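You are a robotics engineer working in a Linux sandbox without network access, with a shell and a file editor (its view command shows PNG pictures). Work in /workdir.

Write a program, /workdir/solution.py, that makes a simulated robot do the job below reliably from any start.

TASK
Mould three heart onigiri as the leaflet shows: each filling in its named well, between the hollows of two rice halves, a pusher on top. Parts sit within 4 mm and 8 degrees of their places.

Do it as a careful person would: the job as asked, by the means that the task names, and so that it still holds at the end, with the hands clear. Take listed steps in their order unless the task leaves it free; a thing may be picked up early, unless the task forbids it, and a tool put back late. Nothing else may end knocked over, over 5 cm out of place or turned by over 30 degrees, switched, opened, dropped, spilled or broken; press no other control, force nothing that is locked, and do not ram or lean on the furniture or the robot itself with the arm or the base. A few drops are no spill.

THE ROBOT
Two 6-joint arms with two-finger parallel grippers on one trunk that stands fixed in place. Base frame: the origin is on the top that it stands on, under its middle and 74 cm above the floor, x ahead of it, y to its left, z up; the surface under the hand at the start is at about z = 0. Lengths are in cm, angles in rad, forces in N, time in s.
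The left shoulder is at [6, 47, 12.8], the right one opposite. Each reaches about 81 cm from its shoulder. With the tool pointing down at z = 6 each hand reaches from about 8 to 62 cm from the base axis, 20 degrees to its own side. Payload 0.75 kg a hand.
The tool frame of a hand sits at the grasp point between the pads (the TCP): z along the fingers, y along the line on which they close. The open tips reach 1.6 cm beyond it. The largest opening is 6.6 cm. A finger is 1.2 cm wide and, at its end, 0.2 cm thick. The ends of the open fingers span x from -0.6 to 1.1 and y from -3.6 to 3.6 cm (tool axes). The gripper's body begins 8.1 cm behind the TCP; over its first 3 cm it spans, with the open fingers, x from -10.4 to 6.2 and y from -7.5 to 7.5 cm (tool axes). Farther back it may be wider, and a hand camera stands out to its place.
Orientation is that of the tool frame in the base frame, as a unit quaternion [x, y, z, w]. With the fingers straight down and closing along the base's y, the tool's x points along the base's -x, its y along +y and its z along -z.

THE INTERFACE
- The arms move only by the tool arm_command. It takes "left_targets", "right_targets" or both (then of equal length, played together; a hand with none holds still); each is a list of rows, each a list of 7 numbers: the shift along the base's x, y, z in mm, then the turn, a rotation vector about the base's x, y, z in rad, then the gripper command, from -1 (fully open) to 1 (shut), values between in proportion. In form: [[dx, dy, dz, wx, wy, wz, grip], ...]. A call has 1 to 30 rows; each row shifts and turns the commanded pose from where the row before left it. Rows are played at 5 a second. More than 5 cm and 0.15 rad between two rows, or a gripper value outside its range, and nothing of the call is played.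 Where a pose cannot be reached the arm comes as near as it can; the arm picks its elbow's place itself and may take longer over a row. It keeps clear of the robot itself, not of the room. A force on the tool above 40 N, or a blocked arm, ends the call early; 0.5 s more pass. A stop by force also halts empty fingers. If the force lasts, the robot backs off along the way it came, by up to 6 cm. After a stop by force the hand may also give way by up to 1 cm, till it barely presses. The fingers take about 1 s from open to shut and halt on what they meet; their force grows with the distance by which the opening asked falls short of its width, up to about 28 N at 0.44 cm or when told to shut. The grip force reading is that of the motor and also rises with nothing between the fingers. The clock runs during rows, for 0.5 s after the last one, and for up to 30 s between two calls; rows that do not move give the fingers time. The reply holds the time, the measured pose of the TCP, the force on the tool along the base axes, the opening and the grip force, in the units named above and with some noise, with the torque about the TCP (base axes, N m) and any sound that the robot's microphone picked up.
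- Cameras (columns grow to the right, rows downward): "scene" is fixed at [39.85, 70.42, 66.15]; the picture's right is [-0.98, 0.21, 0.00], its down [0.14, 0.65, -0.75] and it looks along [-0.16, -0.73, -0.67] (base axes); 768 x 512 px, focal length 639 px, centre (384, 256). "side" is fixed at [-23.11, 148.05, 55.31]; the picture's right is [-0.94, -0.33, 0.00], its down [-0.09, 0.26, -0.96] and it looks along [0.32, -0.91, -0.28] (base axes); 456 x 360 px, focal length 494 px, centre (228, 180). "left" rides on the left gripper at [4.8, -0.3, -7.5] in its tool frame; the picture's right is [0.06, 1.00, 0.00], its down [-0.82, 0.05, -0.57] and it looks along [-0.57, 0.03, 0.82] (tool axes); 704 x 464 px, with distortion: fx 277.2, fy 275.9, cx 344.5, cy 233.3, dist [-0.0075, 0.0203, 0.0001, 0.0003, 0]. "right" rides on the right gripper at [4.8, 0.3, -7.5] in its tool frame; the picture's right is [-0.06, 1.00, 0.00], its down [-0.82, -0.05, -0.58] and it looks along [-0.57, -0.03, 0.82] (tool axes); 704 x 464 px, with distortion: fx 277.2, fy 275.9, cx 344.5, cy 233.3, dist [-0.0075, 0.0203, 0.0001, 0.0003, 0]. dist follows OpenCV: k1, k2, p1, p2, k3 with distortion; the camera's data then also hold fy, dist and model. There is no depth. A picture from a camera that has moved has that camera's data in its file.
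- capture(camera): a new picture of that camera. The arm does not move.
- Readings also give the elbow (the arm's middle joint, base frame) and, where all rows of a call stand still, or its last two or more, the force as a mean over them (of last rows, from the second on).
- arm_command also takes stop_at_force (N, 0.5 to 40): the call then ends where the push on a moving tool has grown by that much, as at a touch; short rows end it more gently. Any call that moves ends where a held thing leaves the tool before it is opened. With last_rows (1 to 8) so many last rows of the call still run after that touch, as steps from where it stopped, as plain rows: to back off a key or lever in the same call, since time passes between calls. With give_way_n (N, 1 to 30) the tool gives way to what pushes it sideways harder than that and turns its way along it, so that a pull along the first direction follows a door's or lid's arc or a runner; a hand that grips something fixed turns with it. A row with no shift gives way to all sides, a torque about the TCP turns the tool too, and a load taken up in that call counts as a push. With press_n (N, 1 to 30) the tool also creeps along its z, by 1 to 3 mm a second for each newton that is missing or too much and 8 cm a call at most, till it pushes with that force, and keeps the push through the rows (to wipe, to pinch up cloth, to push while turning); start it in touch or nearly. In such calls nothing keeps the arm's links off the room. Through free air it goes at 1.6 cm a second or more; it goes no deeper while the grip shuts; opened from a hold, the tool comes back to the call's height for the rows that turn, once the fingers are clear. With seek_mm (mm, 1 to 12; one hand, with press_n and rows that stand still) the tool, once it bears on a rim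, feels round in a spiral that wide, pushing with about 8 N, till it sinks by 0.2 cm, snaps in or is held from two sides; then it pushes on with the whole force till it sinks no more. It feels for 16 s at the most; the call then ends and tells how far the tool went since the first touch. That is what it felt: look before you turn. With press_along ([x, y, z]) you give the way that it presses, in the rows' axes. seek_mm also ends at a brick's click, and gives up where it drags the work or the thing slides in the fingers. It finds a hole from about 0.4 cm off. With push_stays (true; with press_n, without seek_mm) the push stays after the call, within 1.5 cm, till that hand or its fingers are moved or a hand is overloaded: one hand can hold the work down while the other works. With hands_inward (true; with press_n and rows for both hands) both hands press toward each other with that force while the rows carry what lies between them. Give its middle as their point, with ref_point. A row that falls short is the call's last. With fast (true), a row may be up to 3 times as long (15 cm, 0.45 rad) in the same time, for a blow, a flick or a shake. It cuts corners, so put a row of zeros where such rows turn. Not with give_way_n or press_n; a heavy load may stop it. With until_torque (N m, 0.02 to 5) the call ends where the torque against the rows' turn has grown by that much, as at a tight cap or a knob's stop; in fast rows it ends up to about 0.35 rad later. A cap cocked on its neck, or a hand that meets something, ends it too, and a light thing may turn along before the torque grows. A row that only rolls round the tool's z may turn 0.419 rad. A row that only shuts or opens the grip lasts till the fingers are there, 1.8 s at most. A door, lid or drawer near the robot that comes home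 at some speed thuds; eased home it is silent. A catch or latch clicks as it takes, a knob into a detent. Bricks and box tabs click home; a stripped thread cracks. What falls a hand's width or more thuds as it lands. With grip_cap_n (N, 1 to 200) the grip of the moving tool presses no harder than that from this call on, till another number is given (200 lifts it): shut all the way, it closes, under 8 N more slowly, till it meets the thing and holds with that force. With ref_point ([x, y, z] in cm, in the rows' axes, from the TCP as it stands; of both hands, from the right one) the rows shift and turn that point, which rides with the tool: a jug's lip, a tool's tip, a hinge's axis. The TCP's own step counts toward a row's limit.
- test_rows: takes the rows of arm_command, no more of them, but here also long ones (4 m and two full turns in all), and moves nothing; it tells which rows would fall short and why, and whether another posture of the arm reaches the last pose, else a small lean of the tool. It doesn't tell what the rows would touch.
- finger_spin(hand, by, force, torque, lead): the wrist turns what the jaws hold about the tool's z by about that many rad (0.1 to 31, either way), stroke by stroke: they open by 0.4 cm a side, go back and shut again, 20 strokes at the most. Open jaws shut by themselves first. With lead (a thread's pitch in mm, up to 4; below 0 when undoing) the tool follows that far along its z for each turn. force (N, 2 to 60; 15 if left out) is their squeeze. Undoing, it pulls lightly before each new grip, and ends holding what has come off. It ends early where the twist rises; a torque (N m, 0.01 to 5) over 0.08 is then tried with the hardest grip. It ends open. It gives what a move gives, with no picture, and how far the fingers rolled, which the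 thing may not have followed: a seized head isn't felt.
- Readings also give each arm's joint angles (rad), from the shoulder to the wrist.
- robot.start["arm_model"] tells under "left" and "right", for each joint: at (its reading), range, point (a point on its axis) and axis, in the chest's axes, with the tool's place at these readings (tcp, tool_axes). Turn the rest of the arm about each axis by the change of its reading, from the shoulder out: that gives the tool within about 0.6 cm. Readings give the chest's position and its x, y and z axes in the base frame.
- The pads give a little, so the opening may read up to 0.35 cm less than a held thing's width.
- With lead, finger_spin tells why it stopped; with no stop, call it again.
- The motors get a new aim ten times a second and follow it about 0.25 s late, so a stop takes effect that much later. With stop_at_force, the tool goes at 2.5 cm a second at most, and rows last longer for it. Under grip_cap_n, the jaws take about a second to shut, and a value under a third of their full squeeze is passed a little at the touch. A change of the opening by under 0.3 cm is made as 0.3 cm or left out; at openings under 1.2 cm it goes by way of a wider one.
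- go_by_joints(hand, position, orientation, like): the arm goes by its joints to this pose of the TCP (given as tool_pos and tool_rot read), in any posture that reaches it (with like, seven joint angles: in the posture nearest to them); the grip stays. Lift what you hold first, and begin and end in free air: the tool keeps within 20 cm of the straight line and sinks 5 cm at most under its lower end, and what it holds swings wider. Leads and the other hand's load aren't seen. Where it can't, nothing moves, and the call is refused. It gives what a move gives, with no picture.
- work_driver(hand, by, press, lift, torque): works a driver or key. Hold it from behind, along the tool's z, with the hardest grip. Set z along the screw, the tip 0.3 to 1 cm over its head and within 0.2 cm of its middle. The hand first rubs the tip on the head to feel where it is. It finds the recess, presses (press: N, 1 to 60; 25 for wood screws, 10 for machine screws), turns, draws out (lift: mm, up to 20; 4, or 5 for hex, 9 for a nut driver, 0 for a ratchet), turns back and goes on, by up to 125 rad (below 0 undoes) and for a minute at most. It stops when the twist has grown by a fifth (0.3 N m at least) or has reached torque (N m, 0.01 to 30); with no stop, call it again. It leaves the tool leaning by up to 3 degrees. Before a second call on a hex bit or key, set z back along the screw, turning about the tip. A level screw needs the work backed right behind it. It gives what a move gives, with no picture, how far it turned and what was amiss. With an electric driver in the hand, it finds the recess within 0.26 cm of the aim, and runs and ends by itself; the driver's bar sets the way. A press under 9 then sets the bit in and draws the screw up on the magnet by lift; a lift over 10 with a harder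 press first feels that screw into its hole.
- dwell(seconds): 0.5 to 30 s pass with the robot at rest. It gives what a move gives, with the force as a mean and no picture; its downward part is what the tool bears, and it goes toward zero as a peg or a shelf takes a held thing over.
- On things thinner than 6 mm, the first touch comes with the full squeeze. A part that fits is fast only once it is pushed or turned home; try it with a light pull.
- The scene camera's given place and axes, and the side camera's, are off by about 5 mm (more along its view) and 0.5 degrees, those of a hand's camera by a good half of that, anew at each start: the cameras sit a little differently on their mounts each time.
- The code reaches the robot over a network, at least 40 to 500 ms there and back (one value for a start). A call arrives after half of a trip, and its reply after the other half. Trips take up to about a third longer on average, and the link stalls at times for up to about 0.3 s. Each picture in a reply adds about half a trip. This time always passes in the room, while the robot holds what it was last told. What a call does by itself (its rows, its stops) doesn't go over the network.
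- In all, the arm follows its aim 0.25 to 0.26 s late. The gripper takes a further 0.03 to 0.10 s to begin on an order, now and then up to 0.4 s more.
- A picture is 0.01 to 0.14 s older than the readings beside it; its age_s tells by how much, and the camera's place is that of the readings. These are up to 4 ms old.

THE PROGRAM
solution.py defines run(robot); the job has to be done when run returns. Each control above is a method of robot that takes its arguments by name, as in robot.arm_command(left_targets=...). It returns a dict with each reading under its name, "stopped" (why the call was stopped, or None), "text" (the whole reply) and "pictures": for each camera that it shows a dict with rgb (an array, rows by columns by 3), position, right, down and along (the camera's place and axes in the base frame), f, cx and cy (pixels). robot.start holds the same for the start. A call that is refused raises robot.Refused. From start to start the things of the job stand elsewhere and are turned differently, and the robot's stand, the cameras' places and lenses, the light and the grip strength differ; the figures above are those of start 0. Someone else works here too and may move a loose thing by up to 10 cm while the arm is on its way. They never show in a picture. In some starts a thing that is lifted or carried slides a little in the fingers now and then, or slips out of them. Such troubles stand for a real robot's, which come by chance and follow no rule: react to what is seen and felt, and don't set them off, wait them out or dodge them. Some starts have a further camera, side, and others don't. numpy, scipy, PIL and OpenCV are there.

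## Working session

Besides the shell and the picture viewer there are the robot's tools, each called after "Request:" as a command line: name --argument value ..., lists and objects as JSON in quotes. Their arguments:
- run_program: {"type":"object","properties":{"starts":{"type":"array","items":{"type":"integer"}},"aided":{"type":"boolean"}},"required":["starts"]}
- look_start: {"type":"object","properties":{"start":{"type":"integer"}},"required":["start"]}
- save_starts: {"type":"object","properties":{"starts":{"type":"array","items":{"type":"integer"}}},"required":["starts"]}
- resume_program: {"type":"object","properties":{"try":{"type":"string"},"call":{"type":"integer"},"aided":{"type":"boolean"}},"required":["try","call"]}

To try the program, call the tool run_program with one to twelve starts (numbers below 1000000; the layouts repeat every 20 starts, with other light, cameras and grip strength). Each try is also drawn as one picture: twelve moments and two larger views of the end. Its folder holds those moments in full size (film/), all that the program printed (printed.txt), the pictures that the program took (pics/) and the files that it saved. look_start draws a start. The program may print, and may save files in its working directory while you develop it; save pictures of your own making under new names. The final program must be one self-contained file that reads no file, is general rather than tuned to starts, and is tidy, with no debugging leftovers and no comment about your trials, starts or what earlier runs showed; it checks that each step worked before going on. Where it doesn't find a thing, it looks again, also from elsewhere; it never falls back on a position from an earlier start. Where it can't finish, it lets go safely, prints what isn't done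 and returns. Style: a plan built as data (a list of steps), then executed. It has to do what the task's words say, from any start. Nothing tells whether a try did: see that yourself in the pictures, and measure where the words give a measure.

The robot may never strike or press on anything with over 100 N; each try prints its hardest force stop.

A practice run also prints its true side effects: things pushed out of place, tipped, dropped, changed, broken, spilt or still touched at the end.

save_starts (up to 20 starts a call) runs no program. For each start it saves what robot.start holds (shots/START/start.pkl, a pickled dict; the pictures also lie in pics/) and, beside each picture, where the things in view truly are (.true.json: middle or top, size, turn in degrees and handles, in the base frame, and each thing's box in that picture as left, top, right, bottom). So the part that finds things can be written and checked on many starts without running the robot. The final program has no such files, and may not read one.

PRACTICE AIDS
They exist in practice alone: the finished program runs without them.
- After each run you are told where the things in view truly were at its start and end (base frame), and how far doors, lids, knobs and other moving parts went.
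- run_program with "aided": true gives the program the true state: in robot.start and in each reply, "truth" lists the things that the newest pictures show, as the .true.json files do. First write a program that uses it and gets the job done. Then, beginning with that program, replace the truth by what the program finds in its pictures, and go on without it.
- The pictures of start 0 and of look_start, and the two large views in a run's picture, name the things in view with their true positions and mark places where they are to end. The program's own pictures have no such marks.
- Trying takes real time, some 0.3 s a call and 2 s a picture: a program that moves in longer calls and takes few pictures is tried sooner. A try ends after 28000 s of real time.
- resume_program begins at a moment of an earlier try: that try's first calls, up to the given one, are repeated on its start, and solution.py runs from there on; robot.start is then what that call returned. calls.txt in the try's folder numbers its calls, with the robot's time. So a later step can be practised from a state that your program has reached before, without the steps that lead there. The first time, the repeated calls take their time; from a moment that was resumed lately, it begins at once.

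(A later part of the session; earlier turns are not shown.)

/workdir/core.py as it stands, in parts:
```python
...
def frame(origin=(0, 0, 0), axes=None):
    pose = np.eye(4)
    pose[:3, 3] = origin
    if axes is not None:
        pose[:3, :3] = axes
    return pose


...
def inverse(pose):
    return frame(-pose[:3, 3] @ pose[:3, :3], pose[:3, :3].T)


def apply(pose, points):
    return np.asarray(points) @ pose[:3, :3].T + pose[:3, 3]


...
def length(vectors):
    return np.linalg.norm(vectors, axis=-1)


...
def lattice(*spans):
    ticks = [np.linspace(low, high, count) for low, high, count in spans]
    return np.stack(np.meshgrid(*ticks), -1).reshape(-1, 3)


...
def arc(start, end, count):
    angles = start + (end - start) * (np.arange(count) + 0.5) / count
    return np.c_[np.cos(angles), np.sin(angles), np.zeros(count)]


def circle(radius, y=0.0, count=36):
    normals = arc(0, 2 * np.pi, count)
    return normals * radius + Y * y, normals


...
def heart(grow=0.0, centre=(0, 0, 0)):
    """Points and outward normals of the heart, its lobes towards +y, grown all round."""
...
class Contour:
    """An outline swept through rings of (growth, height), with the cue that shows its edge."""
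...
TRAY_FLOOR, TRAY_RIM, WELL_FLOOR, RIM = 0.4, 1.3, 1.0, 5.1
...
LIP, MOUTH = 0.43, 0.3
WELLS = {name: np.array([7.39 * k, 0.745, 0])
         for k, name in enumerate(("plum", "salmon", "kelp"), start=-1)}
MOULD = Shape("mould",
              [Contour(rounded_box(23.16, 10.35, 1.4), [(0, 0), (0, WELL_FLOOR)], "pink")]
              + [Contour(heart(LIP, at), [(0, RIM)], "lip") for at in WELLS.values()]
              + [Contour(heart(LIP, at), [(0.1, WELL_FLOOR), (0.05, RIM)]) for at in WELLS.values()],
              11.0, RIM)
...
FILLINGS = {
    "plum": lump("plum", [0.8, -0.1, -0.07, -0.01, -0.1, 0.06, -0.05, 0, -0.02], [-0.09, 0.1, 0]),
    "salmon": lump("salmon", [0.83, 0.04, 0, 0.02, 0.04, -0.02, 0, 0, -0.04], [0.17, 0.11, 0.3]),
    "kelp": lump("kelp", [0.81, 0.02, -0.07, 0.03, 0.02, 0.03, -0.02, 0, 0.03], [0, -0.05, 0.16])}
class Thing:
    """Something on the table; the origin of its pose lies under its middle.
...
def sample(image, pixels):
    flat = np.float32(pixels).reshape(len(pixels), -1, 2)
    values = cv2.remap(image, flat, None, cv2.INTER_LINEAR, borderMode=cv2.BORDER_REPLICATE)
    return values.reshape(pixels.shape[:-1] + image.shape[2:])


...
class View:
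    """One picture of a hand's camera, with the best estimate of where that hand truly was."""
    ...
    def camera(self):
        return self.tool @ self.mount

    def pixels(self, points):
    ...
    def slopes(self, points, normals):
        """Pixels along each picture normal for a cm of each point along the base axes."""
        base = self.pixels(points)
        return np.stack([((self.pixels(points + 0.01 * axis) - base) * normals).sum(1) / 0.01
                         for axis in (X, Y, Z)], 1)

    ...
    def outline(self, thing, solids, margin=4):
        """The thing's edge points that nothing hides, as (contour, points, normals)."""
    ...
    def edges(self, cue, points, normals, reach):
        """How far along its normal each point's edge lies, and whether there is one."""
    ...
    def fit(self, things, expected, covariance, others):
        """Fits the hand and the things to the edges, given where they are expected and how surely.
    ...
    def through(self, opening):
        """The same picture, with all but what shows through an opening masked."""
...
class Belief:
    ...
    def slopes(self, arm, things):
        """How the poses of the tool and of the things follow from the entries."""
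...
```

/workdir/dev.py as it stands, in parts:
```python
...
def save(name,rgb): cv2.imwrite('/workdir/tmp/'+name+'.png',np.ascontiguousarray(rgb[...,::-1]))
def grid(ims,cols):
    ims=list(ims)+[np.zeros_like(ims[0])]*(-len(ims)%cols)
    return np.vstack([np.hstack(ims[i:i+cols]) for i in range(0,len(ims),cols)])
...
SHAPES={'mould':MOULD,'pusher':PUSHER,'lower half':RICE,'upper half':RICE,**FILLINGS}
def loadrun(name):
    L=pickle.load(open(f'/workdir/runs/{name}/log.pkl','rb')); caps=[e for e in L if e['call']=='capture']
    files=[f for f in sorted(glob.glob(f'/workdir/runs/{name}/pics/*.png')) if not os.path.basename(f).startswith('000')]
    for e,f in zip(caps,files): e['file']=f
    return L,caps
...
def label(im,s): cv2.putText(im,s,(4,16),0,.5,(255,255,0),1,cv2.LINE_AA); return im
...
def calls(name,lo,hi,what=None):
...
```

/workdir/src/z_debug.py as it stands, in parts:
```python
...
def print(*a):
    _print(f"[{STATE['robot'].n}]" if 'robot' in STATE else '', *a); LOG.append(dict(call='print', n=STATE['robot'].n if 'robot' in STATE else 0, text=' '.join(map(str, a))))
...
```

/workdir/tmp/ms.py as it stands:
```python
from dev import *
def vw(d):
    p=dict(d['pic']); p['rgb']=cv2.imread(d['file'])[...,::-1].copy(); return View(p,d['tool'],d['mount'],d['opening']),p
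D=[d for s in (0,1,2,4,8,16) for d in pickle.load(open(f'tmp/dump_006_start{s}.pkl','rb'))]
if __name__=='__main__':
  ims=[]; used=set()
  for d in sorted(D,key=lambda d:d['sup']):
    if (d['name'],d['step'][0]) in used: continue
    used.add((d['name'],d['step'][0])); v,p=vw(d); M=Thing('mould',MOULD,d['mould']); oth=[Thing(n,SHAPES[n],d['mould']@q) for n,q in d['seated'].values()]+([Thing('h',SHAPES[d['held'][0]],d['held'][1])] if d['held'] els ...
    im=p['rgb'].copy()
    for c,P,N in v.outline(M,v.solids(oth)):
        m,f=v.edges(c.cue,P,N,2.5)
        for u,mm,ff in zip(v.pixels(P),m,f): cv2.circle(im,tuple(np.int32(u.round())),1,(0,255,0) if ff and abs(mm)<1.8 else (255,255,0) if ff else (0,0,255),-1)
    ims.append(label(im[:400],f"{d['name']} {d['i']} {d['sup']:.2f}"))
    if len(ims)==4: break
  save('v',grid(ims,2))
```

View /workdir/tmp/v.png

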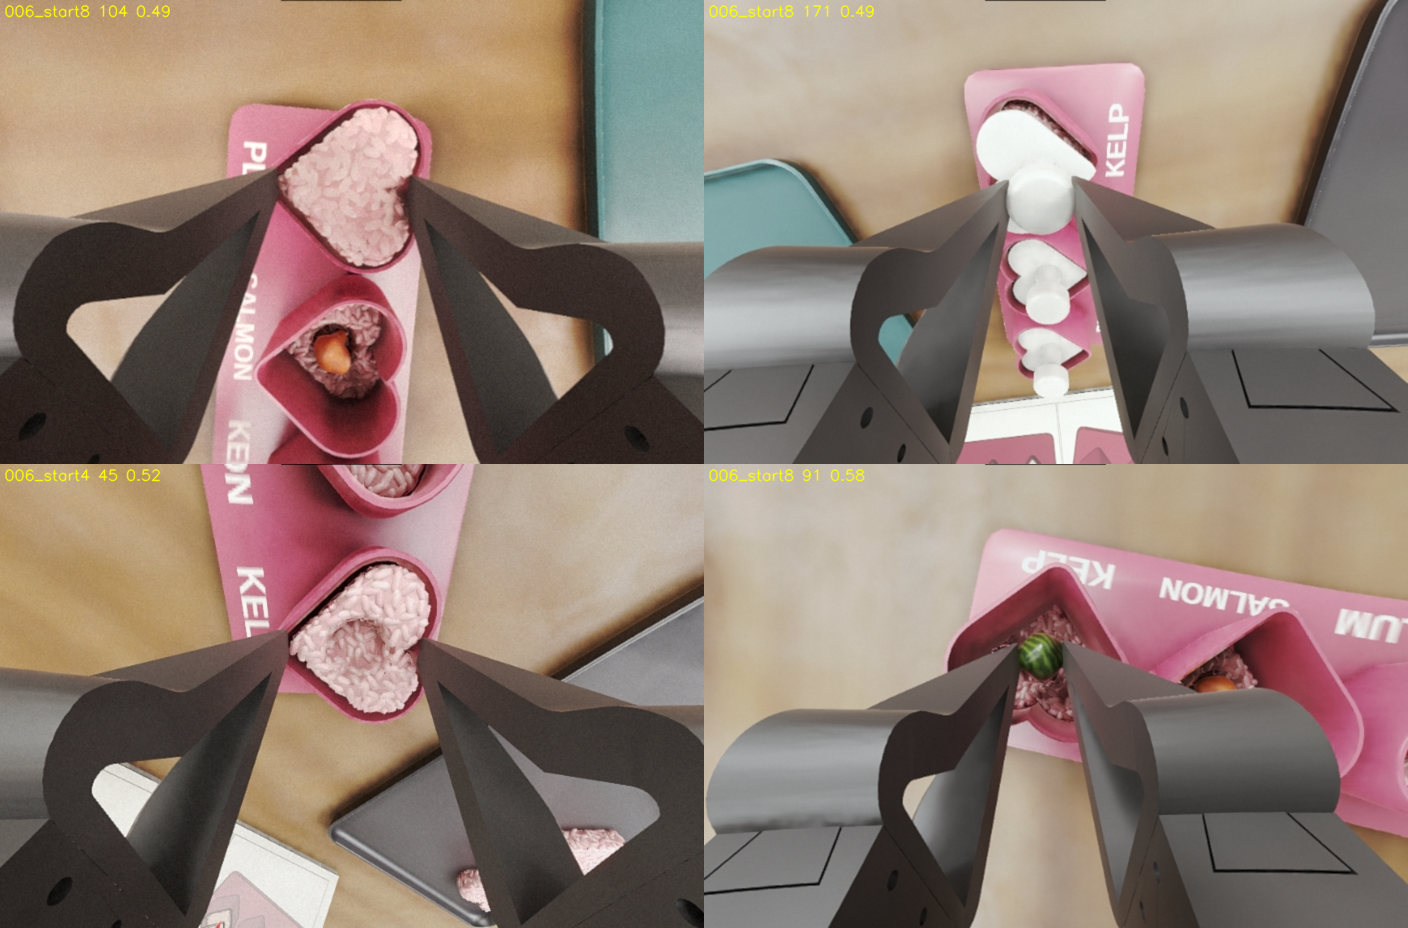

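```bash
cd /workdir; cat > tmp/lip2.py <<'E'
import sys; sys.path.insert(0,'.'); sys.path.insert(0,'tmp')
from ms import *
M2=MOULD._replace(contours=MOULD.contours+[Contour(heart(MOUTH,at),[(0,RIM)],"mouth") for at in WELLS.values()])
rng=np.random.default_rng(0)
old=View.solids
def solids(self,things): return [s for s in old(self,things) if s[0].cue!='mouth']
View.solids=solids
res=[]
for d in D[::3]:
    v,p=vw(d); v.cues['mouth']=-v.cues['lip']
    oth=lambda P:[Thing(n,SHAPES[n],P@q) for n,q in d['seated'].values()]+([Thing('h',SHAPES[d['held'][0]],d['held'][1])] if d['held'] else [])
    row=[]
    M=Thing('m',M2,d['mould']); st={}
    for c,P,N in v.outline(M,v.solids(oth(d['mould']))):
        m,f=v.edges(c.cue,P,N,2.5); sl=length(v.slopes(P,N)); a=st.setdefault(c.cue,[0,0,[]]); ok=f&(abs(m)<1.8); a[0]+=ok.sum(); a[1]+=len(P); a[2]+=list((m/sl)[f])
    row+=[st[c][0]/st[c][1] if c in st else np.nan for c in ('pink','lip','mouth')]+[np.median(st[c][2]) if c in st and st[c][2] else np.nan for c in ('pink','lip','mouth')]
    for shape in (MOULD,M2):
        for sh in ([0,0,0],[3*rng.choice([-1,1]),0,0],[7.39*rng.choice([-1,1]),0,0],3*arc(*[rng.uniform(0,7)]*2,1)[0]):
            P=d['mould']@frame(sh); M=Thing('m',shape,P); v.tool=d['tool']
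            v.fit([M],[P],np.diag(np.r_[.1,.1,.1,.005,.005,.005,.1,.1,.05,.003,.003,.01])**2,oth(P)); row.append(M.support)
    res.append(row)
res=np.array(res); print('pink lip mouth | bias x3 | old: 0 3x 7x 3any | new')
for q in (0,2,10,50,90,98,100): print(q,np.nanpercentile(res,q,axis=0))
E
time python tmp/lip2.py
```

```text
pink lip mouth | bias x3 | old: 0 3x 7x 3any | new
0 [ 0.73  0.16  0.24 -0.05 -0.05 -0.09  0.49  0.16  0.2   0.02  0.53  0.15  0.28  0.01]
2 [ 0.8   0.31  0.55 -0.03 -0.04 -0.06  0.58  0.17  0.32  0.03  0.66  0.16  0.36  0.05]
10 [ 0.87  0.49  0.73 -0.01 -0.02 -0.02  0.66  0.22  0.39  0.05  0.74  0.21  0.46  0.09]
50 [ 1.    0.65  0.89 -0.   -0.01  0.01  0.81  0.32  0.58  0.11  0.84  0.29  0.65  0.16]
90 [1.   0.84 0.98 0.01 0.01 0.03 0.91 0.47 0.79 0.3  0.92 0.38 0.84 0.29]
98 [1.   0.93 1.   0.02 0.02 0.04 0.95 0.58 0.87 0.39 0.95 0.48 0.9  0.44]
100 [1.   1.   1.   0.02 0.04 0.04 1.   0.62 0.94 0.49 0.99 0.52 0.93 0.61]
real	1m5.470s
user	1m5.151s
sys	0m0.391s
```

```bash
cd /workdir; for s in 0 1 2 4 8 16; do echo == $s; grep -v slid runs/006_start$s/printed.txt | cut -c1-150 | head -24; done
```

```text
== 0
[44] t=15 lower half>plum h132 t5 | [ 0.1  -0.01  1.8 ] yaw 0 tilt 0
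[68] t=56 lower half>salmon h-48 t10 | [-0.14  0.05  1.8 ] yaw 0 tilt 0
[109] t=85 lower half>kelp h48 t25 | [-0.09  0.    1.8 ] yaw 0 tilt 0
[157] t=158 plum>plum h165 t10 | [ 0.26 -0.17  2.6 ] yaw -3 tilt 41
[193] t=200 salmon>salmon h45 t5 | [-0.39 -0.07  2.6 ] yaw -3 tilt 42
[232] t=244 kelp>kelp h270 t15 | [-0.16 -0.18  2.6 ] yaw -12 tilt 38
[270] t=294 upper half>plum h132 t5 | [ 0.03 -0.2   4.9 ] yaw -175 tilt 146
[302] t=333 upper half>salmon h-48 t15 | [-0.04  0.02  3.4 ] yaw 179 tilt 180
[340] t=370 upper half>kelp h48 t25 | [ 0.   -0.03  3.4 ] yaw 179 tilt 179
[386] t=430 pusher>plum h165 t15 | [0.01 0.03 6.  ] yaw 0 tilt 0
[426] t=478 pusher>salmon h45 t5 | [-0.04  0.02  6.  ] yaw 1 tilt 0
[464] t=529 pusher>kelp h345 t5 | [ 0.09 -0.06  6.  ] yaw 0 tilt 0
[465] real 1648 sim 577
== 1
[51] t=13 lower half>plum h132 t10 | [0.   0.06 1.8 ] yaw -1 tilt 0
[98] t=63 lower half>salmon h132 t10 | [ 0.18 -0.04  1.8 ] yaw 0 tilt 0
[143] t=111 lower half>kelp h132 t10 | [-0.08  0.12  1.8 ] yaw 0 tilt 0
[185] t=176 plum>plum h255 t25 | [0.05 0.14 2.5 ] yaw 3 tilt 0
[218] t=216 salmon>salmon h165 t10 | [0.14 0.1  2.5 ] yaw 5 tilt 0
[245] t=261 kelp>kelp h270 t20 | [ 0.04 -0.07  3.7 ] yaw 4 tilt 1
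[245] the right arm is at the end of its range
[245] the right arm has no free way
Traceback (most recent call last):
  File "solution.py", line 1140, in debug_run
    try: Job(Spy(robot)).carry_out(plan or PLAN)
         ~~~~~~~~~~~~~~~~~~~~~~~~~^^^^^^^^^^^^^^
  File "solution.py", line 1039, in carry_out
    if not self.perform(step):
           ~~~~~~~~~~~~^^^^^^
  File "solution.py", line 1023, in perform
    self.pick(arm, self.choose(arm, step))
                   ~~~~~~~~~~~^^^^^^^^^^^
  File "solution.py", line 1080, in new
    r = old(self, *a, **k); return r
  File "solution.py", line 883, in choose
    handling, everything = HANDLING[parts[0].shape.kind], self.obstacles()
                                    ~~~~~^^^
IndexError: list index out of range
== 2
[41] t=16 lower half>plum h132 t5 | [-0.   -0.05  1.8 ] yaw 0 tilt 0
[72] t=61 lower half>salmon h-48 t20 | [-0.17 -0.    1.8 ] yaw 0 tilt 0
[120] t=104 lower half>kelp h0 t30 | [ 0.03 -0.12  1.8 ] yaw -1 tilt 0
[169] t=176 plum>plum h165 t15 | [ 0.1  -0.07  2.5 ] yaw -7 tilt 0
[201] t=227 salmon>salmon h45 t5 | [0.14 0.04 2.5 ] yaw 5 tilt 5
[239] t=276 kelp>kelp h270 t15 | [ 0.24 -0.06  2.5 ] yaw 0 tilt 0
[277] t=333 upper half>plum h132 t5 | [0.11 0.03 3.4 ] yaw -178 tilt 180
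[312] t=378 upper half>salmon h48 t15 | [ 0.12 -0.06  3.4 ] yaw -177 tilt 180
[349] t=436 upper half>kelp h0 t30 | [ 0.24 -0.06  3.4 ] yaw -179 tilt 180
[389] t=494 pusher>plum h165 t15 | [-0.   -0.05  6.  ] yaw 1 tilt 0
[424] t=545 pusher>salmon h165 t5 | [ 0.02 -0.04  6.  ] yaw 0 tilt 0
[454] t=592 pusher>kelp h0 t5 | [0.07 0.07 6.  ] yaw 1 tilt 0
[455] real 1913 sim 642
== 4
[11] the lower half is not where it was
[61] t=32 lower half>plum h-132 t15 | [0.41 0.71 2.8 ] yaw -9 tilt 90
[102] t=80 lower half>salmon h-132 t5 | [ 0.12 -0.03  1.8 ] yaw -1 tilt 0
[134] t=124 lower half>kelp h180 t5 | [-0.06  0.08  1.8 ] yaw 0 tilt 0
[177] t=177 plum>plum h270 t20 | [0.71 0.15 5.6 ] yaw 1 tilt 1
[177] the right arm stopped: stopped in row 2 (right hand): the force on the tool passed its limit at 47 N (the readings are from after the stop); the
[222] t=240 plum>plum h270 t20 | [-1.49  0.15  4.2 ] yaw -165 tilt 131
[222] the right arm stopped: stopped in row 6 (right hand): the held thing left the tool; the commanded pose is now the measured one
Traceback (most recent call last):
  File "solution.py", line 1140, in debug_run
    try: Job(Spy(robot)).carry_out(plan or PLAN)
         ~~~~~~~~~~~~~~~~~~~~~~~~~^^^^^^^^^^^^^^
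  File "solution.py", line 1039, in carry_out
    if not self.perform(step):
           ~~~~~~~~~~~~^^^^^^
  File "solution.py", line 1023, in perform
    self.pick(arm, self.choose(arm, step))
                   ~~~~~~~~~~~^^^^^^^^^^^
  File "solution.py", line 1080, in new
    r = old(self, *a, **k); return r
  File "solution.py", line 883, in choose
    handling, everything = HANDLING[parts[0].shape.kind], self.obstacles()
                                    ~~~~~^^^
IndexError: list index out of range
== 8
[11] the lower half is not where it was
[29] the left arm stopped: stopped in row 4 (left hand): the held thing left the tool; the commanded pose is now the measured one
[67] t=78 lower half>plum h180 t30 | [-0.07  0.07  1.8 ] yaw -1 tilt 0
[105] t=117 lower half>salmon h180 t20 | [0.06 0.08 1.8 ] yaw 1 tilt 0
[137] t=163 lower half>kelp h132 t15 | [-0.02  0.05  1.8 ] yaw 0 tilt 0
[185] t=221 plum>plum h270 t20 | [0.15 0.01 2.5 ] yaw -12 tilt 0
[217] t=270 salmon>salmon h45 t5 | [0.26 0.11 2.5 ] yaw -3 tilt 0
[261] t=316 kelp>kelp h285 t20 | [0.08 0.06 2.5 ] yaw -8 tilt 0
[297] t=373 upper half>plum h180 t30 | [ 0.04 -0.14  3.4 ] yaw 179 tilt 180
[311] t=416 upper half>salmon h180 t20 | [0.24 0.12 2.5 ] yaw -3 tilt 0
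[311] the left arm stopped: stopped in row 10 (left hand): the held thing left the tool; the commanded pose is now the measured one
[360] t=458 upper half>salmon h180 t20 | [0.02 0.18 3.4 ] yaw -180 tilt 180
[389] t=508 upper half>kelp h132 t15 | [-0.01  0.08  3.4 ] yaw -180 tilt 180
[435] t=553 pusher>plum h270 t5 | [0.1  0.08 6.  ] yaw 1 tilt 0
[465] t=603 pusher>salmon h15 t5 | [ 0.06 -0.02  6.  ] yaw 1 tilt 0
[497] t=646 pusher>kelp h0 t5 | [-0.03  0.18  6.  ] yaw 2 tilt 0
[498] real 2020 sim 691
== 16
[54] t=15 lower half>plum h48 t10 | [0.01 0.11 1.8 ] yaw -3 tilt 0
[95] t=64 lower half>salmon h0 t25 | [0.07 0.06 1.8 ] yaw -2 tilt 0
[137] t=110 lower half>kelp h0 t35 | [-0.18 -0.03  1.8 ] yaw -1 tilt 0
[182] t=167 plum>plum h165 t10 | [0.01 0.11 2.5 ] yaw -2 tilt 0
[223] t=203 salmon>salmon h45 t5 | [ 0.05 -0.04  2.5 ] yaw 7 tilt 0
[241] t=252 kelp>kelp h270 t15 | [ 0.87 -0.86  7.8 ] yaw 1 tilt 25
[241] the right arm is at the end of its range
[275] t=296 kelp>kelp h270 t15 | [-0.1   0.36  7.  ] yaw 0 tilt 76
[275] the right arm is at the end of its range
[302] t=341 kelp>kelp h270 t15 | [ 0.92 -1.59  8.  ] yaw 1 tilt 118
[302] the right arm is at the end of its range
[325] the fingers did not get the kelp
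[370] t=425 kelp>kelp h270 t15 | [-0.22 -0.22  2.6 ] yaw -175 tilt 161
[403] t=476 upper half>plum h-48 t10 | [ 0.08 -0.01  3.4 ] yaw -180 tilt 180
[439] t=506 upper half>salmon h0 t25 | [0.09 0.16 3.4 ] yaw -180 tilt 180
[485] t=539 upper half>kelp h0 t35 | [ 0.01 -0.07  3.4 ] yaw -179 tilt 180
[522] t=590 pusher>plum h165 t15 | [0.01 0.11 6.  ] yaw 0 tilt 0
[559] t=628 pusher>salmon h75 t5 | [-0.05 -0.02  6.  ] yaw -1 tilt 0
[597] t=672 pusher>kelp h345 t5 | [-0.11 -0.15  6.  ] yaw 0 tilt 0
[598] real 2119 sim 714
```

```bash
cd /workdir; python - <<'E'
from dev import *
for name,i in (('006_start4',20),('006_start0',98)):
    L,caps=loadrun(name); n=caps[i]['n']
    calls(name,n-22,n+6,lambda t:'rice' in t['name'] and t['centre'][2]>1.4)
    print()
E
```

```text
36 59.5 settle place                  4 rows [22.2  -3.87  9.34] w4.65 F[  4. -11.  -0.] miss [-0.19 -0.15  0.07]  | rice h [22.4, -5.3, 8.1] y41 t7
37 59.5 sight_mould place <module>   PIC 14 [0.37 4.03 1.24] doubt [0.13 0.54 0.65]  | rice h [22.4, -5.3, 8.1] y41 t7
38 60.9 settle place                  3 rows [22.44 -3.93  7.9 ] w4.65 F[ 1. -0.  2.] miss [ 0.08  0.03 -0.05]  | rice h [22.6, -5.4, 6.7] y41 t7
39 61.8 settle place                  2 rows [22.29 -3.98  7.87] w4.65 F[ 0. -1.  3.] miss [-0.04  0.   -0.01]  | rice h [22.5, -5.4, 6.6] y41 t7
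40 61.8 sight_mould place <module>   PIC 15 [0.45 3.57 0.62] doubt [0.06 0.29 0.3 ]  | rice h [22.5, -5.4, 6.6] y41 t7
41 63.0 settle place                  2 rows [22.47 -4.23  7.92] w4.65 F[-4.  8. -2.] miss [-0.08 -0.11  0.12]  | rice h [22.6, -5.6, 6.7] y41 t6
42 64.0 settle place                  2 rows [22.57 -4.25  7.9 ] w4.65 F[-1.  1.  1.] miss [ 0.1  -0.06  0.12]  | rice h [22.8, -5.6, 6.7] y41 t6
43 64.9 settle place                  2 rows [22.48 -4.23  7.84] w4.65 F[-2.  7. -0.] miss [ 0.05 -0.05  0.02]  | rice h [22.7, -5.6, 6.6] y41 t6
44 64.9 sight_mould place <module>   PIC 16 [0.47 3.51 0.53] doubt [0.06 0.32 0.34]  | rice h [22.7, -5.6, 6.6] y41 t6
45 66.1 settle place                  2 rows [22.5  -4.41  7.78] w4.65 F[-2.  7.  0.] miss [ 0.05 -0.2  -0.08]  | rice h [22.7, -5.8, 6.5] y41 t6
46 67.1 settle place                  2 rows [22.48 -4.25  7.75] w4.65 F[ 0. -2. -4.] miss [-0.04 -0.08 -0.11]  | rice h [22.7, -5.7, 6.5] y41 t6
47 68.1 settle place                  2 rows [22.54 -4.26  7.94] w4.65 F[ 2. -8. -1.] miss [ 0.07 -0.06  0.1 ]  | rice h [22.7, -5.6, 6.7] y41 t6
48 68.1 sight_mould place <module>   PIC 17 [0.5  3.56 0.87] doubt [0.06 0.34 0.36]  | rice h [22.7, -5.6, 6.7] y41 t6
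49 69.4 settle place                  3 rows [22.57 -4.25  7.  ] w4.67 F[ 2. -2.  6.] miss [ 0.07 -0.06  0.41]  | rice h [22.7, -5.6, 5.9] y41 t1
50 70.4 settle place                  2 rows [22.54 -4.22  6.79] w4.69 F[ 2. -1.  4.] miss [ 0.08 -0.05  0.17]  | rice h [22.7, -5.5, 5.8] y42 t6
51 71.4 settle place                  2 rows [22.51 -4.17  6.66] w4.69 F[1. 2. 4.] miss [0.09 0.02 0.04]  | rice h [22.7, -5.5, 5.7] y43 t9
52 71.4 sight_mould place <module>   PIC 18 [0.48 3.51 0.34] doubt [0.05 0.31 0.28]  | rice h [22.7, -5.5, 5.7] y43 t9
     >>    slid [ 0.13  0.01 -0.53  0.79 -3.64 -0.44] 0.81
53 73.0 settle place                  2 rows [22.44 -4.23  6.11] w4.79 F[  3. -10.  -0.] miss [-0.15 -0.11  0.06]  | rice h [22.6, -5.6, 5.6] y42 t19
54 74.2 settle place                  2 rows [22.53 -4.07  6.1 ] w4.79 F[ 2. -9. -2.] miss [-0.08  0.1   0.02]  | rice h [22.7, -5.4, 5.6] y42 t22
55 75.2 settle place                  2 rows [22.53 -4.07  6.1 ] w4.79 F[ 2. -6. -1.] miss [-0.09  0.12  0.  ]  | rice h [22.7, -5.4, 5.6] y42 t22
56 75.2 sight_mould place <module>   PIC 19 [0.55 3.46 0.52] doubt [0.04 0.42 0.27]  | rice h [22.7, -5.4, 5.6] y42 t22
57 77.2 set_opening place <module>    2 rows [22.39 -4.1   6.11] w5.38 F[ 1. -2.  1.]  | rice h [22.7, -6.0, 2.8] y33 t91
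58 77.2 place <module> _run_code     PIC 20 [0.55 3.46 0.52] doubt [0.04 0.42 0.27]  | rice h [22.7, -6.0, 2.8] y34 t90
59 78.9 settle place                  5 rows [22.29 -3.81 10.48] w5.38 F[ 0. -1. -5.] miss [-0.13  0.15 -0.41]  | rice h [22.7, -6.0, 2.8] y34 t90
60 80.5 set_opening place <module>    2 rows [22.25 -3.83 10.5 ] w6.57 F[ 2. -3.  2.]  | rice h [22.7, -6.0, 2.8] y34 t90
61 80.5 sight_mould place <module>   PIC 21 [ 0.65 -2.29  0.21] doubt [0.04 0.25 0.21]  | rice h [22.7, -6.0, 2.8] y34 t90
     >> t=32 lower half>plum h-132 t15 | [0.41 0.71 2.8 ] yaw -9 tilt 90
62 86.5 travel travel pick           24 rows [42.58 20.74 10.57] w6.57 F[10. -7.  1.] miss [0.15 0.14 0.1 ]  | rice h [22.7, -6.0, 2.8] y34 t90
63 86.5 sight_part pick <module>     PIC 22 [ 0.22 -2.02 -2.23] doubt [0.1  0.64 0.95]  | rice h [22.7, -6.0, 2.8] y34 t90
64 88.5 settle pick                   6 rows [42.36 20.6   5.02] w6.57 F[ 0. -2.  2.] miss [ 0.04 -0.1  -0.11]  | rice h [22.7, -6.0, 2.8] y34 t90

248 314.3 sight_mould place <module>   PIC 91 [-0.59 -2.01  4.1 ] doubt [0.09 0.46 0.57]  | rice h [27.0, 4.6, 1.8] y-70 t0 | rice h [26.2, 4.0, 8.9] y111 t171 | rice h [29.5, -2.1, 1.8] y-70 t0 | rice h [32.0, -9.1, 1.8] y-70 t0
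249 315.8 settle place                  3 rows [25.96  2.77  8.72] w4.67 F[-0. -1.  2.] miss [ 0.01  0.03 -0.18]  | rice h [27.0, 4.6, 1.8] y-70 t0 | rice h [26.1, 4.0, 7.0] y111 t172 | rice h [29.5, -2.1, 1.8] y-70 t0 | rice h [32.0, -9.1, 1.8] y-70 t0
250 316.8 settle place                  2 rows [25.94  2.89  8.63] w4.67 F[ 1. -3. -3.] miss [ 0.    0.15 -0.2 ]  | rice h [27.0, 4.6, 1.8] y-70 t0 | rice h [26.1, 4.1, 6.9] y111 t172 | rice h [29.5, -2.1, 1.8] y-70 t0 | rice h [32.0, -9.1, 1.8] y-70 t0
251 317.9 settle place                  2 rows [26.01  2.85  8.64] w4.67 F[ 2. -5. -1.] miss [ 0.08  0.11 -0.2 ]  | rice h [27.0, 4.6, 1.8] y-70 t0 | rice h [26.2, 4.1, 7.0] y111 t172 | rice h [29.5, -2.1, 1.8] y-70 t0 | rice h [32.0, -9.1, 1.8] y-70 t0
252 317.9 sight_mould place <module>   PIC 92 [-0.38 -1.86  4.49] doubt [0.07 0.44 0.5 ]  | rice h [27.0, 4.6, 1.8] y-70 t0 | rice h [26.2, 4.1, 7.0] y111 t172 | rice h [29.5, -2.1, 1.8] y-70 t0 | rice h [32.0, -9.1, 1.8] y-70 t0
253 319.2 settle place                  2 rows [26.21  2.78  8.47] w4.67 F[  4. -12.  -0.] miss [ 0.12 -0.08 -0.19]  | rice h [27.0, 4.6, 1.8] y-70 t0 | rice h [26.4, 4.0, 6.8] y110 t172 | rice h [29.5, -2.1, 1.8] y-70 t0 | rice h [32.0, -9.1, 1.8] y-70 t0
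254 320.2 settle place                  2 rows [26.14  3.07  8.5 ] w4.67 F[  4. -11.  -1.] miss [ 0.07  0.2  -0.12]  | rice h [27.0, 4.6, 1.8] y-70 t0 | rice h [26.3, 4.3, 6.8] y110 t171 | rice h [29.5, -2.1, 1.8] y-70 t0 | rice h [32.0, -9.1, 1.8] y-70 t0
255 321.2 settle place                  2 rows [26.06  2.93  8.67] w4.67 F[ 3. -8. -1.] miss [-0.07  0.01  0.02]  | rice h [27.0, 4.6, 1.8] y-70 t0 | rice h [26.3, 4.2, 6.9] y110 t172 | rice h [29.5, -2.1, 1.8] y-70 t0 | rice h [32.0, -9.1, 1.8] y-70 t0
256 321.2 sight_mould place <module>   PIC 93 [-0.29 -1.5   3.28] doubt [0.06 0.34 0.42]  | rice h [27.0, 4.6, 1.8] y-70 t0 | rice h [26.3, 4.2, 6.9] y110 t172 | rice h [29.5, -2.1, 1.8] y-70 t0 | rice h [32.0, -9.1, 1.8] y-70 t0
257 322.6 settle place                  2 rows [26.23  3.01  8.6 ] w4.67 F[  4. -11.  -1.] miss [-0.06  0.    0.09]  | rice h [27.0, 4.6, 1.8] y-70 t0 | rice h [26.4, 4.2, 6.9] y110 t173 | rice h [29.5, -2.1, 1.8] y-70 t0 | rice h [32.0, -9.1, 1.8] y-70 t0
258 322.6 sight_mould place <module>   PIC 94 [-0.19 -0.51  1.9 ] doubt [0.05 0.3  0.31]  | rice h [27.0, 4.6, 1.8] y-70 t0 | rice h [26.4, 4.2, 6.9] y110 t173 | rice h [29.5, -2.1, 1.8] y-70 t0 | rice h [32.0, -9.1, 1.8] y-70 t0
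259 324.1 settle place                  3 rows [26.56  3.34  7.33] w4.67 F[1. 1. 4.] miss [ 0.01  0.15 -0.03]  | rice h [27.0, 4.6, 1.8] y-70 t0 | rice h [26.6, 4.5, 5.6] y110 t167 | rice h [29.5, -2.1, 1.8] y-70 t0 | rice h [32.0, -9.1, 1.8] y-70 t0
260 325.2 settle place                  2 rows [26.59  3.33  7.19] w4.67 F[-2.  8.  2.] miss [ 0.03  0.19 -0.19]  | rice h [27.0, 4.6, 1.8] y-70 t0 | rice h [26.6, 4.5, 5.4] y111 t163 | rice h [29.5, -2.1, 1.8] y-70 t0 | rice h [32.0, -9.1, 1.8] y-70 t0
261 326.2 settle place                  2 rows [26.46  3.13  7.3 ] w4.67 F[  4. -10.  -2.] miss [-0.06 -0.   -0.03]  | rice h [27.0, 4.6, 1.8] y-70 t0 | rice h [26.5, 4.3, 5.5] y111 t161 | rice h [29.5, -2.1, 1.8] y-70 t0 | rice h [32.0, -9.1, 1.8] y-70 t0
262 326.2 sight_mould place <module>   PIC 95 [-0.14 -0.07  1.4 ] doubt [0.04 0.31 0.32]  | rice h [27.0, 4.6, 1.8] y-70 t0 | rice h [26.5, 4.3, 5.5] y111 t161 | rice h [29.5, -2.1, 1.8] y-70 t0 | rice h [32.0, -9.1, 1.8] y-70 t0
     >>    slid [-0.14  0.02  0.13  0.82  0.3  -0.36] 0.8
263 327.5 settle place                  2 rows [26.6   3.4   7.37] w4.67 F[  4. -11.  -2.] miss [-0.11  0.04 -0.12]  | rice h [27.0, 4.6, 1.8] y-70 t0 | rice h [26.6, 4.5, 5.6] y111 t161 | rice h [29.5, -2.1, 1.8] y-70 t0 | rice h [32.0, -9.1, 1.8] y-70 t0
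264 328.6 settle place                  2 rows [26.66  3.38  7.37] w4.67 F[ 2. -8. -1.] miss [-0.   -0.02 -0.02]  | rice h [27.0, 4.6, 1.8] y-70 t0 | rice h [26.7, 4.5, 5.6] y111 t161 | rice h [29.5, -2.1, 1.8] y-70 t0 | rice h [32.0, -9.1, 1.8] y-70 t0
265 328.6 sight_mould place <module>   PIC 96 [-0.12  0.31  1.02] doubt [0.04 0.29 0.29]  | rice h [27.0, 4.6, 1.8] y-70 t0 | rice h [26.7, 4.5, 5.6] y111 t161 | rice h [29.5, -2.1, 1.8] y-70 t0 | rice h [32.0, -9.1, 1.8] y-70 t0
266 330.1 set_opening place <module>    2 rows [26.7   3.32  7.45] w5.36 F[  4. -10.  -0.]  | rice h [27.0, 4.6, 1.8] y-70 t0 | rice h [26.8, 4.6, 4.9] y115 t146 | rice h [29.5, -2.1, 1.8] y-70 t0 | rice h [32.0, -9.1, 1.8] y-70 t0
267 330.1 place <module> _run_code     PIC 97 [-0.12  0.31  1.02] doubt [0.04 0.29 0.29]  | rice h [27.0, 4.6, 1.8] y-70 t0 | rice h [26.8, 4.6, 4.9] y115 t146 | rice h [29.5, -2.1, 1.8] y-70 t0 | rice h [32.0, -9.1, 1.8] y-70 t0
268 331.9 settle place                  5 rows [26.8   3.32 12.15] w5.36 F[ 0.  0. -4.] miss [0.05 0.09 0.01]  | rice h [27.0, 4.6, 1.8] y-70 t0 | rice h [26.8, 4.6, 4.9] y115 t146 | rice h [29.5, -2.1, 1.8] y-70 t0 | rice h [32.0, -9.1, 1.8] y-70 t0
269 333.2 set_opening place <module>    2 rows [26.76  3.27 12.41] w6.55 F[ 1. -2. -4.]  | rice h [27.0, 4.6, 1.8] y-70 t0 | rice h [26.8, 4.6, 4.9] y115 t146 | rice h [29.5, -2.1, 1.8] y-70 t0 | rice h [32.0, -9.1, 1.8] y-70 t0
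270 333.2 sight_mould place <module>   PIC 98 [ 0.1   1.72 -0.82] doubt [0.03 0.18 0.22]  | rice h [27.0, 4.6, 1.8] y-70 t0 | rice h [26.8, 4.6, 4.9] y115 t146 | rice h [29.5, -2.1, 1.8] y-70 t0 | rice h [32.0, -9.1, 1.8] y-70 t0
     >> t=294 upper half>plum h132 t5 | [ 0.03 -0.2   4.9 ] yaw -175 tilt 146
271 339.8 travel travel pick           26 rows [35.01 29.07 11.24] w6.55 F[ 8. -3. -0.] miss [0.04 0.04 0.25]  | rice h [27.0, 4.6, 1.8] y-70 t0 | rice h [26.8, 4.6, 4.9] y115 t146 | rice h [29.5, -2.1, 1.8] y-70 t0 | rice h [32.0, -9.1, 1.8] y-70 t0
272 339.8 sight_part pick <module>     PIC 99 [0.07 1.74 0.41] doubt [0.04 0.32 0.37]  | rice h [27.0, 4.6, 1.8] y-70 t0 | rice h [26.8, 4.6, 4.9] y115 t146 | rice h [29.5, -2.1, 1.8] y-70 t0 | rice h [32.0, -9.1, 1.8] y-70 t0
273 342.2 settle pick                   7 rows [35.3  29.    5.01] w6.55 F[2. 0. 3.] miss [ 0.01 -0.09 -0.22]  | rice h [27.0, 4.6, 1.8] y-70 t0 | rice h [26.8, 4.6, 4.9] y115 t146 | rice h [29.5, -2.1, 1.8] y-70 t0 | rice h [32.0, -9.1, 1.8] y-70 t0
274 342.2 sight_part pick <module>     PIC 100 [0.07 1.69 0.7 ] doubt [0.06 0.77 0.54]  | rice h [27.0, 4.6, 1.8] y-70 t0 | rice h [26.8, 4.6, 4.9] y115 t146 | rice h [29.5, -2.1, 1.8] y-70 t0 | rice h [32.0, -9.1, 1.8] y-70 t0
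275 343.5 settle pick                   2 rows [35.41 29.13  4.33] w6.55 F[ 1. -0.  3.] miss [0.09 0.03 0.06]  | rice h [27.0, 4.6, 1.8] y-70 t0 | rice h [26.8, 4.6, 4.9] y115 t146 | rice h [29.5, -2.1, 1.8] y-70 t0 | rice h [32.0, -9.1, 1.8] y-70 t0
276 344.7 settle pick                   3 rows [35.27 29.04  3.07] w6.55 F[ 2. -0.  4.] miss [-0.03 -0.06  0.04]  | rice h [27.0, 4.6, 1.8] y-70 t0 | rice h [26.8, 4.6, 4.9] y115 t146 | rice h [29.5, -2.1, 1.8] y-70 t0 | rice h [32.0, -9.1, 1.8] y-70 t0
```

```bash
cd /workdir; cat > tmp/wells.py <<'E'
import sys; sys.path.insert(0,'.'); sys.path.insert(0,'tmp')
from ms import *
ims=[]
for d in D:
    if d['held'] or 'half' not in d['step'][0]: continue
    v,p=vw(d); W=d['mould']@frame(WELLS[d['step'][1]])
    g=lattice((-3.6,3.6,170),(3.6,-3.6,170),(RIM,RIM,1)).reshape(170,170,3)
    im=sample(p['rgb'],v.pixels(apply(W,g))).copy()
    cam=apply(inverse(W),v.camera[:3,3]); top=heart()[0]+Z*(d['step'][3]+1.33)
    q=cam+(top-cam)*((RIM-cam[2])/(top[:,2:]-cam[2]))
    for x,y,_ in q[::2]: cv2.circle(im,(int((x+3.6)/7.2*169+.5),int((3.6-y)/7.2*169+.5)),0,(0,255,0),-1)
    ims.append(label(im,f"{d['name'][9:]} {d['i']}"))
print(len(ims)); save('v',grid(ims,8))
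E
python tmp/wells.py
```

```text
30
```

View /workdir/tmp/v.png

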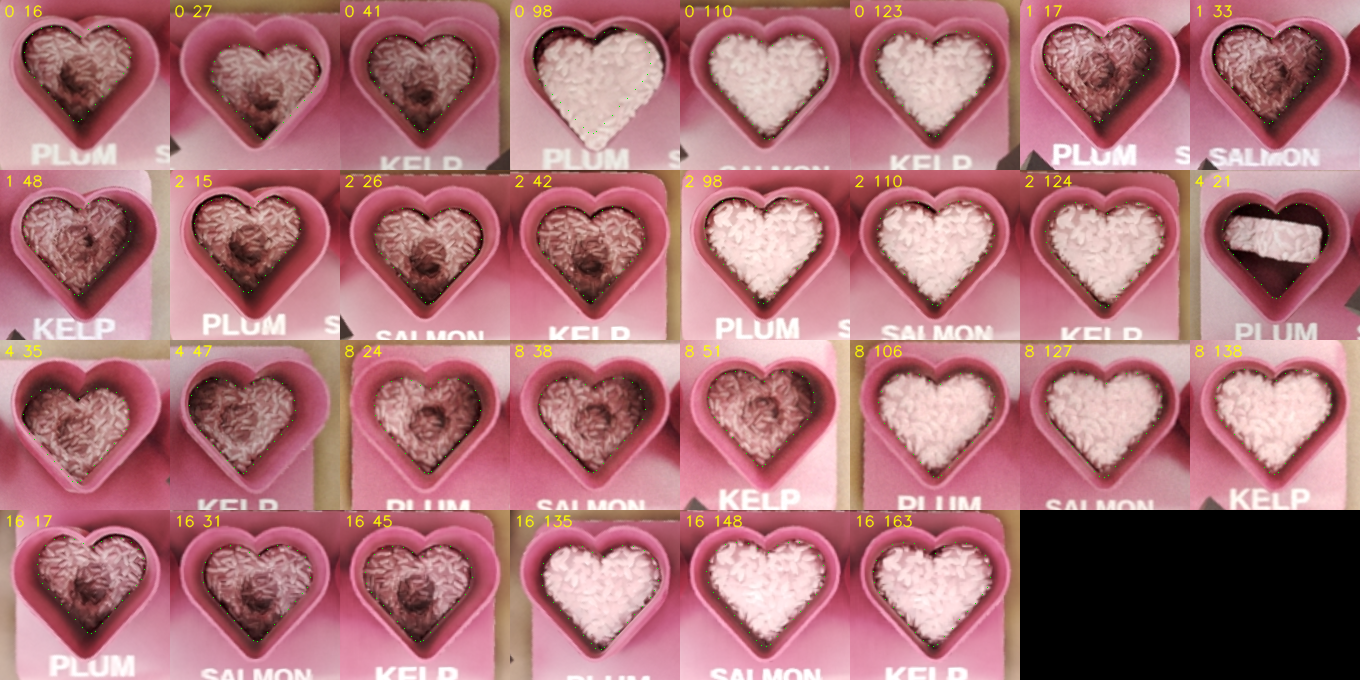

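```bash
cd /workdir; cat > tmp/wells2.py <<'E'
import sys; sys.path.insert(0,'.'); sys.path.insert(0,'tmp')
from ms import *
def feats(v,W,seat):
    mouth=apply(W,heart(MOUTH-0.1,Z*RIM)[0]); u=v.through(mouth)
    def vals(P,cue):
        px=u.pixels(apply(W,P)); ok=sample(u.clear,px)>1; return sample(cue,px)[ok]
    cue=v.tone[...,1]-v.tone[...,0]; cue=cv2.GaussianBlur(cue,(0,0),1.5)
    top=np.vstack([heart()[0]*k for k in (0.6,0.7,0.8)])+Z*(seat+1.5)
    wall=np.vstack([heart(MOUTH-0.05,Z*z)[0] for z in (4.75,4.9)]+[heart(MOUTH-0.05,Z*5.05)[0]])
    lip=sample(cue,v.pixels(apply(W,heart(MOUTH,Z*RIM)[0])))
    a=vals(top,cue)
    return [len(a),*np.percentile(a,[10,25,50]),*np.percentile(lip,[25,50,80,90])] if len(a)>10 else None
for d in D:
    if d['held']: continue
    v,p=vw(d); part,well=d['step'][:2]
    W=d['mould']@frame(WELLS[well]); tests=[]
    if 'half' in part: tests.append((part,W,d['step'][3]))
    if part in FILLINGS: tests.append(('no upper',W,2.6))
    if part=='lower half' and well!='kelp': tests.append(('no lower',d['mould']@frame(WELLS[well]+X*7.39),1.0))
    for n,W,seat in tests:
        f=feats(v,W,seat)
        if f: print(n,d['name'][9:],d['i'],f[0],np.array(f[1:]),'| %.2f %.2f %.2f'%(f[1]-f[4],f[3]-f[4],f[3]-f[7]))
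E
python tmp/wells2.py | sort -s -k1,2
```

```text
lower half 0 16 198 [-0.52 -0.43 -0.33 -0.55 -0.52 -0.4  -0.35] | 0.03 0.21 0.02
lower half 0 27 198 [-0.52 -0.42 -0.28 -0.52 -0.48 -0.37 -0.34] | -0.01 0.23 0.06
lower half 0 41 198 [-0.5  -0.43 -0.35 -0.57 -0.55 -0.53 -0.51] | 0.08 0.22 0.16
lower half 1 17 198 [-0.52 -0.48 -0.4  -0.58 -0.54 -0.44 -0.4 ] | 0.07 0.18 -0.00
lower half 1 33 198 [-0.53 -0.49 -0.41 -0.6  -0.57 -0.47 -0.41] | 0.07 0.19 -0.00
lower half 1 48 198 [-0.49 -0.44 -0.36 -0.6  -0.56 -0.49 -0.41] | 0.11 0.24 0.05
lower half 2 15 198 [-0.55 -0.46 -0.38 -0.57 -0.56 -0.48 -0.42] | 0.02 0.19 0.04
lower half 2 26 198 [-0.55 -0.49 -0.33 -0.58 -0.57 -0.54 -0.52] | 0.03 0.26 0.19
lower half 2 42 198 [-0.53 -0.47 -0.38 -0.62 -0.61 -0.58 -0.58] | 0.09 0.24 0.19
lower half 4 21 198 [-0.66 -0.62 -0.36 -0.62 -0.56 -0.45 -0.41] | -0.05 0.26 0.06
lower half 4 35 198 [-0.42 -0.36 -0.29 -0.52 -0.5  -0.44 -0.39] | 0.10 0.23 0.09
lower half 4 47 198 [-0.47 -0.39 -0.32 -0.52 -0.5  -0.45 -0.43] | 0.05 0.21 0.11
lower half 8 24 198 [-0.52 -0.44 -0.34 -0.62 -0.59 -0.55 -0.54] | 0.09 0.27 0.20
lower half 8 38 198 [-0.51 -0.45 -0.36 -0.65 -0.61 -0.52 -0.49] | 0.14 0.28 0.13
lower half 8 51 198 [-0.47 -0.42 -0.36 -0.57 -0.56 -0.52 -0.51] | 0.10 0.21 0.15
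lower half 16 17 198 [-0.51 -0.46 -0.34 -0.56 -0.52 -0.42 -0.4 ] | 0.05 0.22 0.05
lower half 16 31 198 [-0.5  -0.47 -0.38 -0.58 -0.56 -0.55 -0.54] | 0.08 0.20 0.16
lower half 16 45 198 [-0.49 -0.47 -0.39 -0.62 -0.59 -0.56 -0.54] | 0.12 0.23 0.16
no lower 0 16 149 [-0.87 -0.83 -0.75 -0.49 -0.44 -0.18 -0.15] | -0.38 -0.26 -0.60
no lower 0 27 198 [-0.95 -0.91 -0.8  -0.61 -0.58 -0.54 -0.51] | -0.34 -0.19 -0.28
no lower 1 17 176 [-0.82 -0.79 -0.74 -0.53 -0.45 -0.16 -0.1 ] | -0.29 -0.21 -0.64
no lower 1 33 181 [-0.86 -0.84 -0.79 -0.49 -0.46 -0.18 -0.15] | -0.37 -0.31 -0.64
no lower 2 15 140 [-0.82 -0.8  -0.76 -0.5  -0.46 -0.14 -0.12] | -0.32 -0.26 -0.63
no lower 2 26 196 [-0.97 -0.92 -0.83 -0.62 -0.58 -0.55 -0.53] | -0.34 -0.21 -0.31
no lower 4 21 109 [-0.86 -0.82 -0.64 -0.57 -0.19 -0.07 -0.03] | -0.29 -0.07 -0.61
no lower 4 35 74 [-0.85 -0.83 -0.82 -0.57 -0.49 -0.09 -0.04] | -0.28 -0.24 -0.77
no lower 8 24 193 [-0.82 -0.8  -0.77 -0.64 -0.61 -0.57 -0.55] | -0.19 -0.13 -0.22
no lower 8 38 170 [-0.86 -0.83 -0.78 -0.64 -0.52 -0.41 -0.4 ] | -0.22 -0.14 -0.38
no lower 16 17 198 [-0.85 -0.8  -0.69 -0.67 -0.62 -0.56 -0.54] | -0.18 -0.02 -0.15
no lower 16 31 192 [-0.86 -0.84 -0.78 -0.67 -0.63 -0.59 -0.58] | -0.19 -0.11 -0.20
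no upper 0 58 198 [-0.49 -0.46 -0.31 -0.48 -0.44 -0.39 -0.37] | -0.01 0.17 0.06
no upper 0 71 198 [-0.55 -0.51 -0.43 -0.47 -0.43 -0.37 -0.35] | -0.08 0.05 -0.08
no upper 0 84 198 [-0.48 -0.44 -0.38 -0.52 -0.5  -0.47 -0.44] | 0.03 0.14 0.06
no upper 1 63 198 [-0.54 -0.51 -0.42 -0.59 -0.56 -0.52 -0.5 ] | 0.05 0.17 0.08
no upper 1 75 198 [-0.56 -0.52 -0.44 -0.59 -0.56 -0.45 -0.4 ] | 0.04 0.15 -0.04
no upper 2 60 198 [-0.53 -0.5  -0.43 -0.59 -0.56 -0.53 -0.52] | 0.07 0.17 0.09
no upper 2 71 198 [-0.6  -0.54 -0.48 -0.6  -0.56 -0.49 -0.42] | 0.00 0.12 -0.06
no upper 2 84 198 [-0.59 -0.5  -0.45 -0.61 -0.58 -0.55 -0.54] | 0.03 0.17 0.10
no upper 8 67 198 [-0.51 -0.46 -0.33 -0.5  -0.47 -0.44 -0.41] | -0.01 0.16 0.07
no upper 8 79 198 [-0.66 -0.52 -0.42 -0.5  -0.49 -0.45 -0.43] | -0.16 0.09 0.01
no upper 8 93 198 [-0.55 -0.48 -0.3  -0.45 -0.42 -0.4  -0.39] | -0.10 0.15 0.09
no upper 16 61 198 [-0.4  -0.37 -0.27 -0.44 -0.41 -0.35 -0.34] | 0.04 0.17 0.07
no upper 16 74 198 [-0.44 -0.37 -0.32 -0.43 -0.4  -0.31 -0.27] | -0.01 0.10 -0.06
no upper 16 123 198 [-0.38 -0.33 -0.25 -0.47 -0.45 -0.4  -0.39] | 0.09 0.22 0.14
upper half 0 98 198 [-0.2  -0.14 -0.13 -0.51 -0.42 -0.18 -0.16] | 0.31 0.38 0.04
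upper half 0 110 198 [-0.14 -0.13 -0.12 -0.51 -0.48 -0.39 -0.37] | 0.36 0.39 0.25
upper half 0 123 198 [-0.17 -0.14 -0.12 -0.58 -0.54 -0.52 -0.5 ] | 0.41 0.46 0.38
upper half 2 98 198 [-0.17 -0.14 -0.12 -0.56 -0.54 -0.49 -0.42] | 0.39 0.43 0.30
upper half 2 110 198 [-0.16 -0.14 -0.12 -0.57 -0.56 -0.52 -0.49] | 0.41 0.44 0.37
upper half 2 124 198 [-0.19 -0.15 -0.13 -0.61 -0.58 -0.53 -0.52] | 0.42 0.48 0.39
upper half 8 106 198 [-0.19 -0.17 -0.15 -0.68 -0.52 -0.49 -0.49] | 0.49 0.53 0.34
upper half 8 127 198 [-0.23 -0.17 -0.15 -0.61 -0.56 -0.5  -0.48] | 0.38 0.45 0.33
upper half 8 138 198 [-0.19 -0.16 -0.15 -0.57 -0.55 -0.49 -0.47] | 0.39 0.43 0.33
upper half 16 135 198 [-0.18 -0.16 -0.15 -0.57 -0.54 -0.41 -0.36] | 0.39 0.42 0.22
upper half 16 148 198 [-0.2  -0.16 -0.14 -0.61 -0.58 -0.52 -0.51] | 0.41 0.47 0.38
upper half 16 163 198 [-0.2  -0.17 -0.15 -0.64 -0.61 -0.54 -0.51] | 0.43 0.49 0.36
```

```bash
cd /workdir; cat tmp/keep_* | grep -E " pus" | cut -c1-330
```

```text
 0 129 pus 0.39 0.23 0.35 0.39 0.40 0.40 0.39 
 0 142 pus 0.31 0.15 0.13 0.19 0.14 0.32 0.34[-0.03  0.12] 
 0 156 pus 0.36 0.34[0.03 0.3 ] 0.33[0.   0.33] 0.40[0.03 0.36] 0.40[-0.09  0.36] 0.36[-0.21  0.57]
 16 167 pus 0.39 0.38 0.40 0.40 0.40 0.40 0.40 
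 16 180 pus 0.37 0.30 0.36 0.37 0.37 0.37 0.36 
 16 194 pus 0.37 0.38 0.34 0.40 0.39 0.34[-0.18  0.06] 0.39
 2 128 pus 0.39 0.33 0.39 0.25[-0.15  0.24] 0.28[0.   0.09] 0.27[0.03 0.09] 0.24[-0.24  0.36] 
 2 141 pus 0.37 0.34 0.38 0.38 0.38 0.38 
 2 153 pus 0.34 0.35 0.37 0.39 0.39
 8 143 pus 0.40 0.29 0.37[-0.03  0.27] 0.38[-0.06  0.33] 0.38[-0.03  0.3 ] 0.38[-0.03  0.3 ] 0.38[-0.06  0.33] 0.38[-0.06  0.3 ] 
 8 157 pus 0.34 0.35 0.40 0.40 0.40 
 8 168 pus 0.33 0.27[0.06 0.06] 0.29 0.30 0.33 0.34[-0.12  0.09]
```

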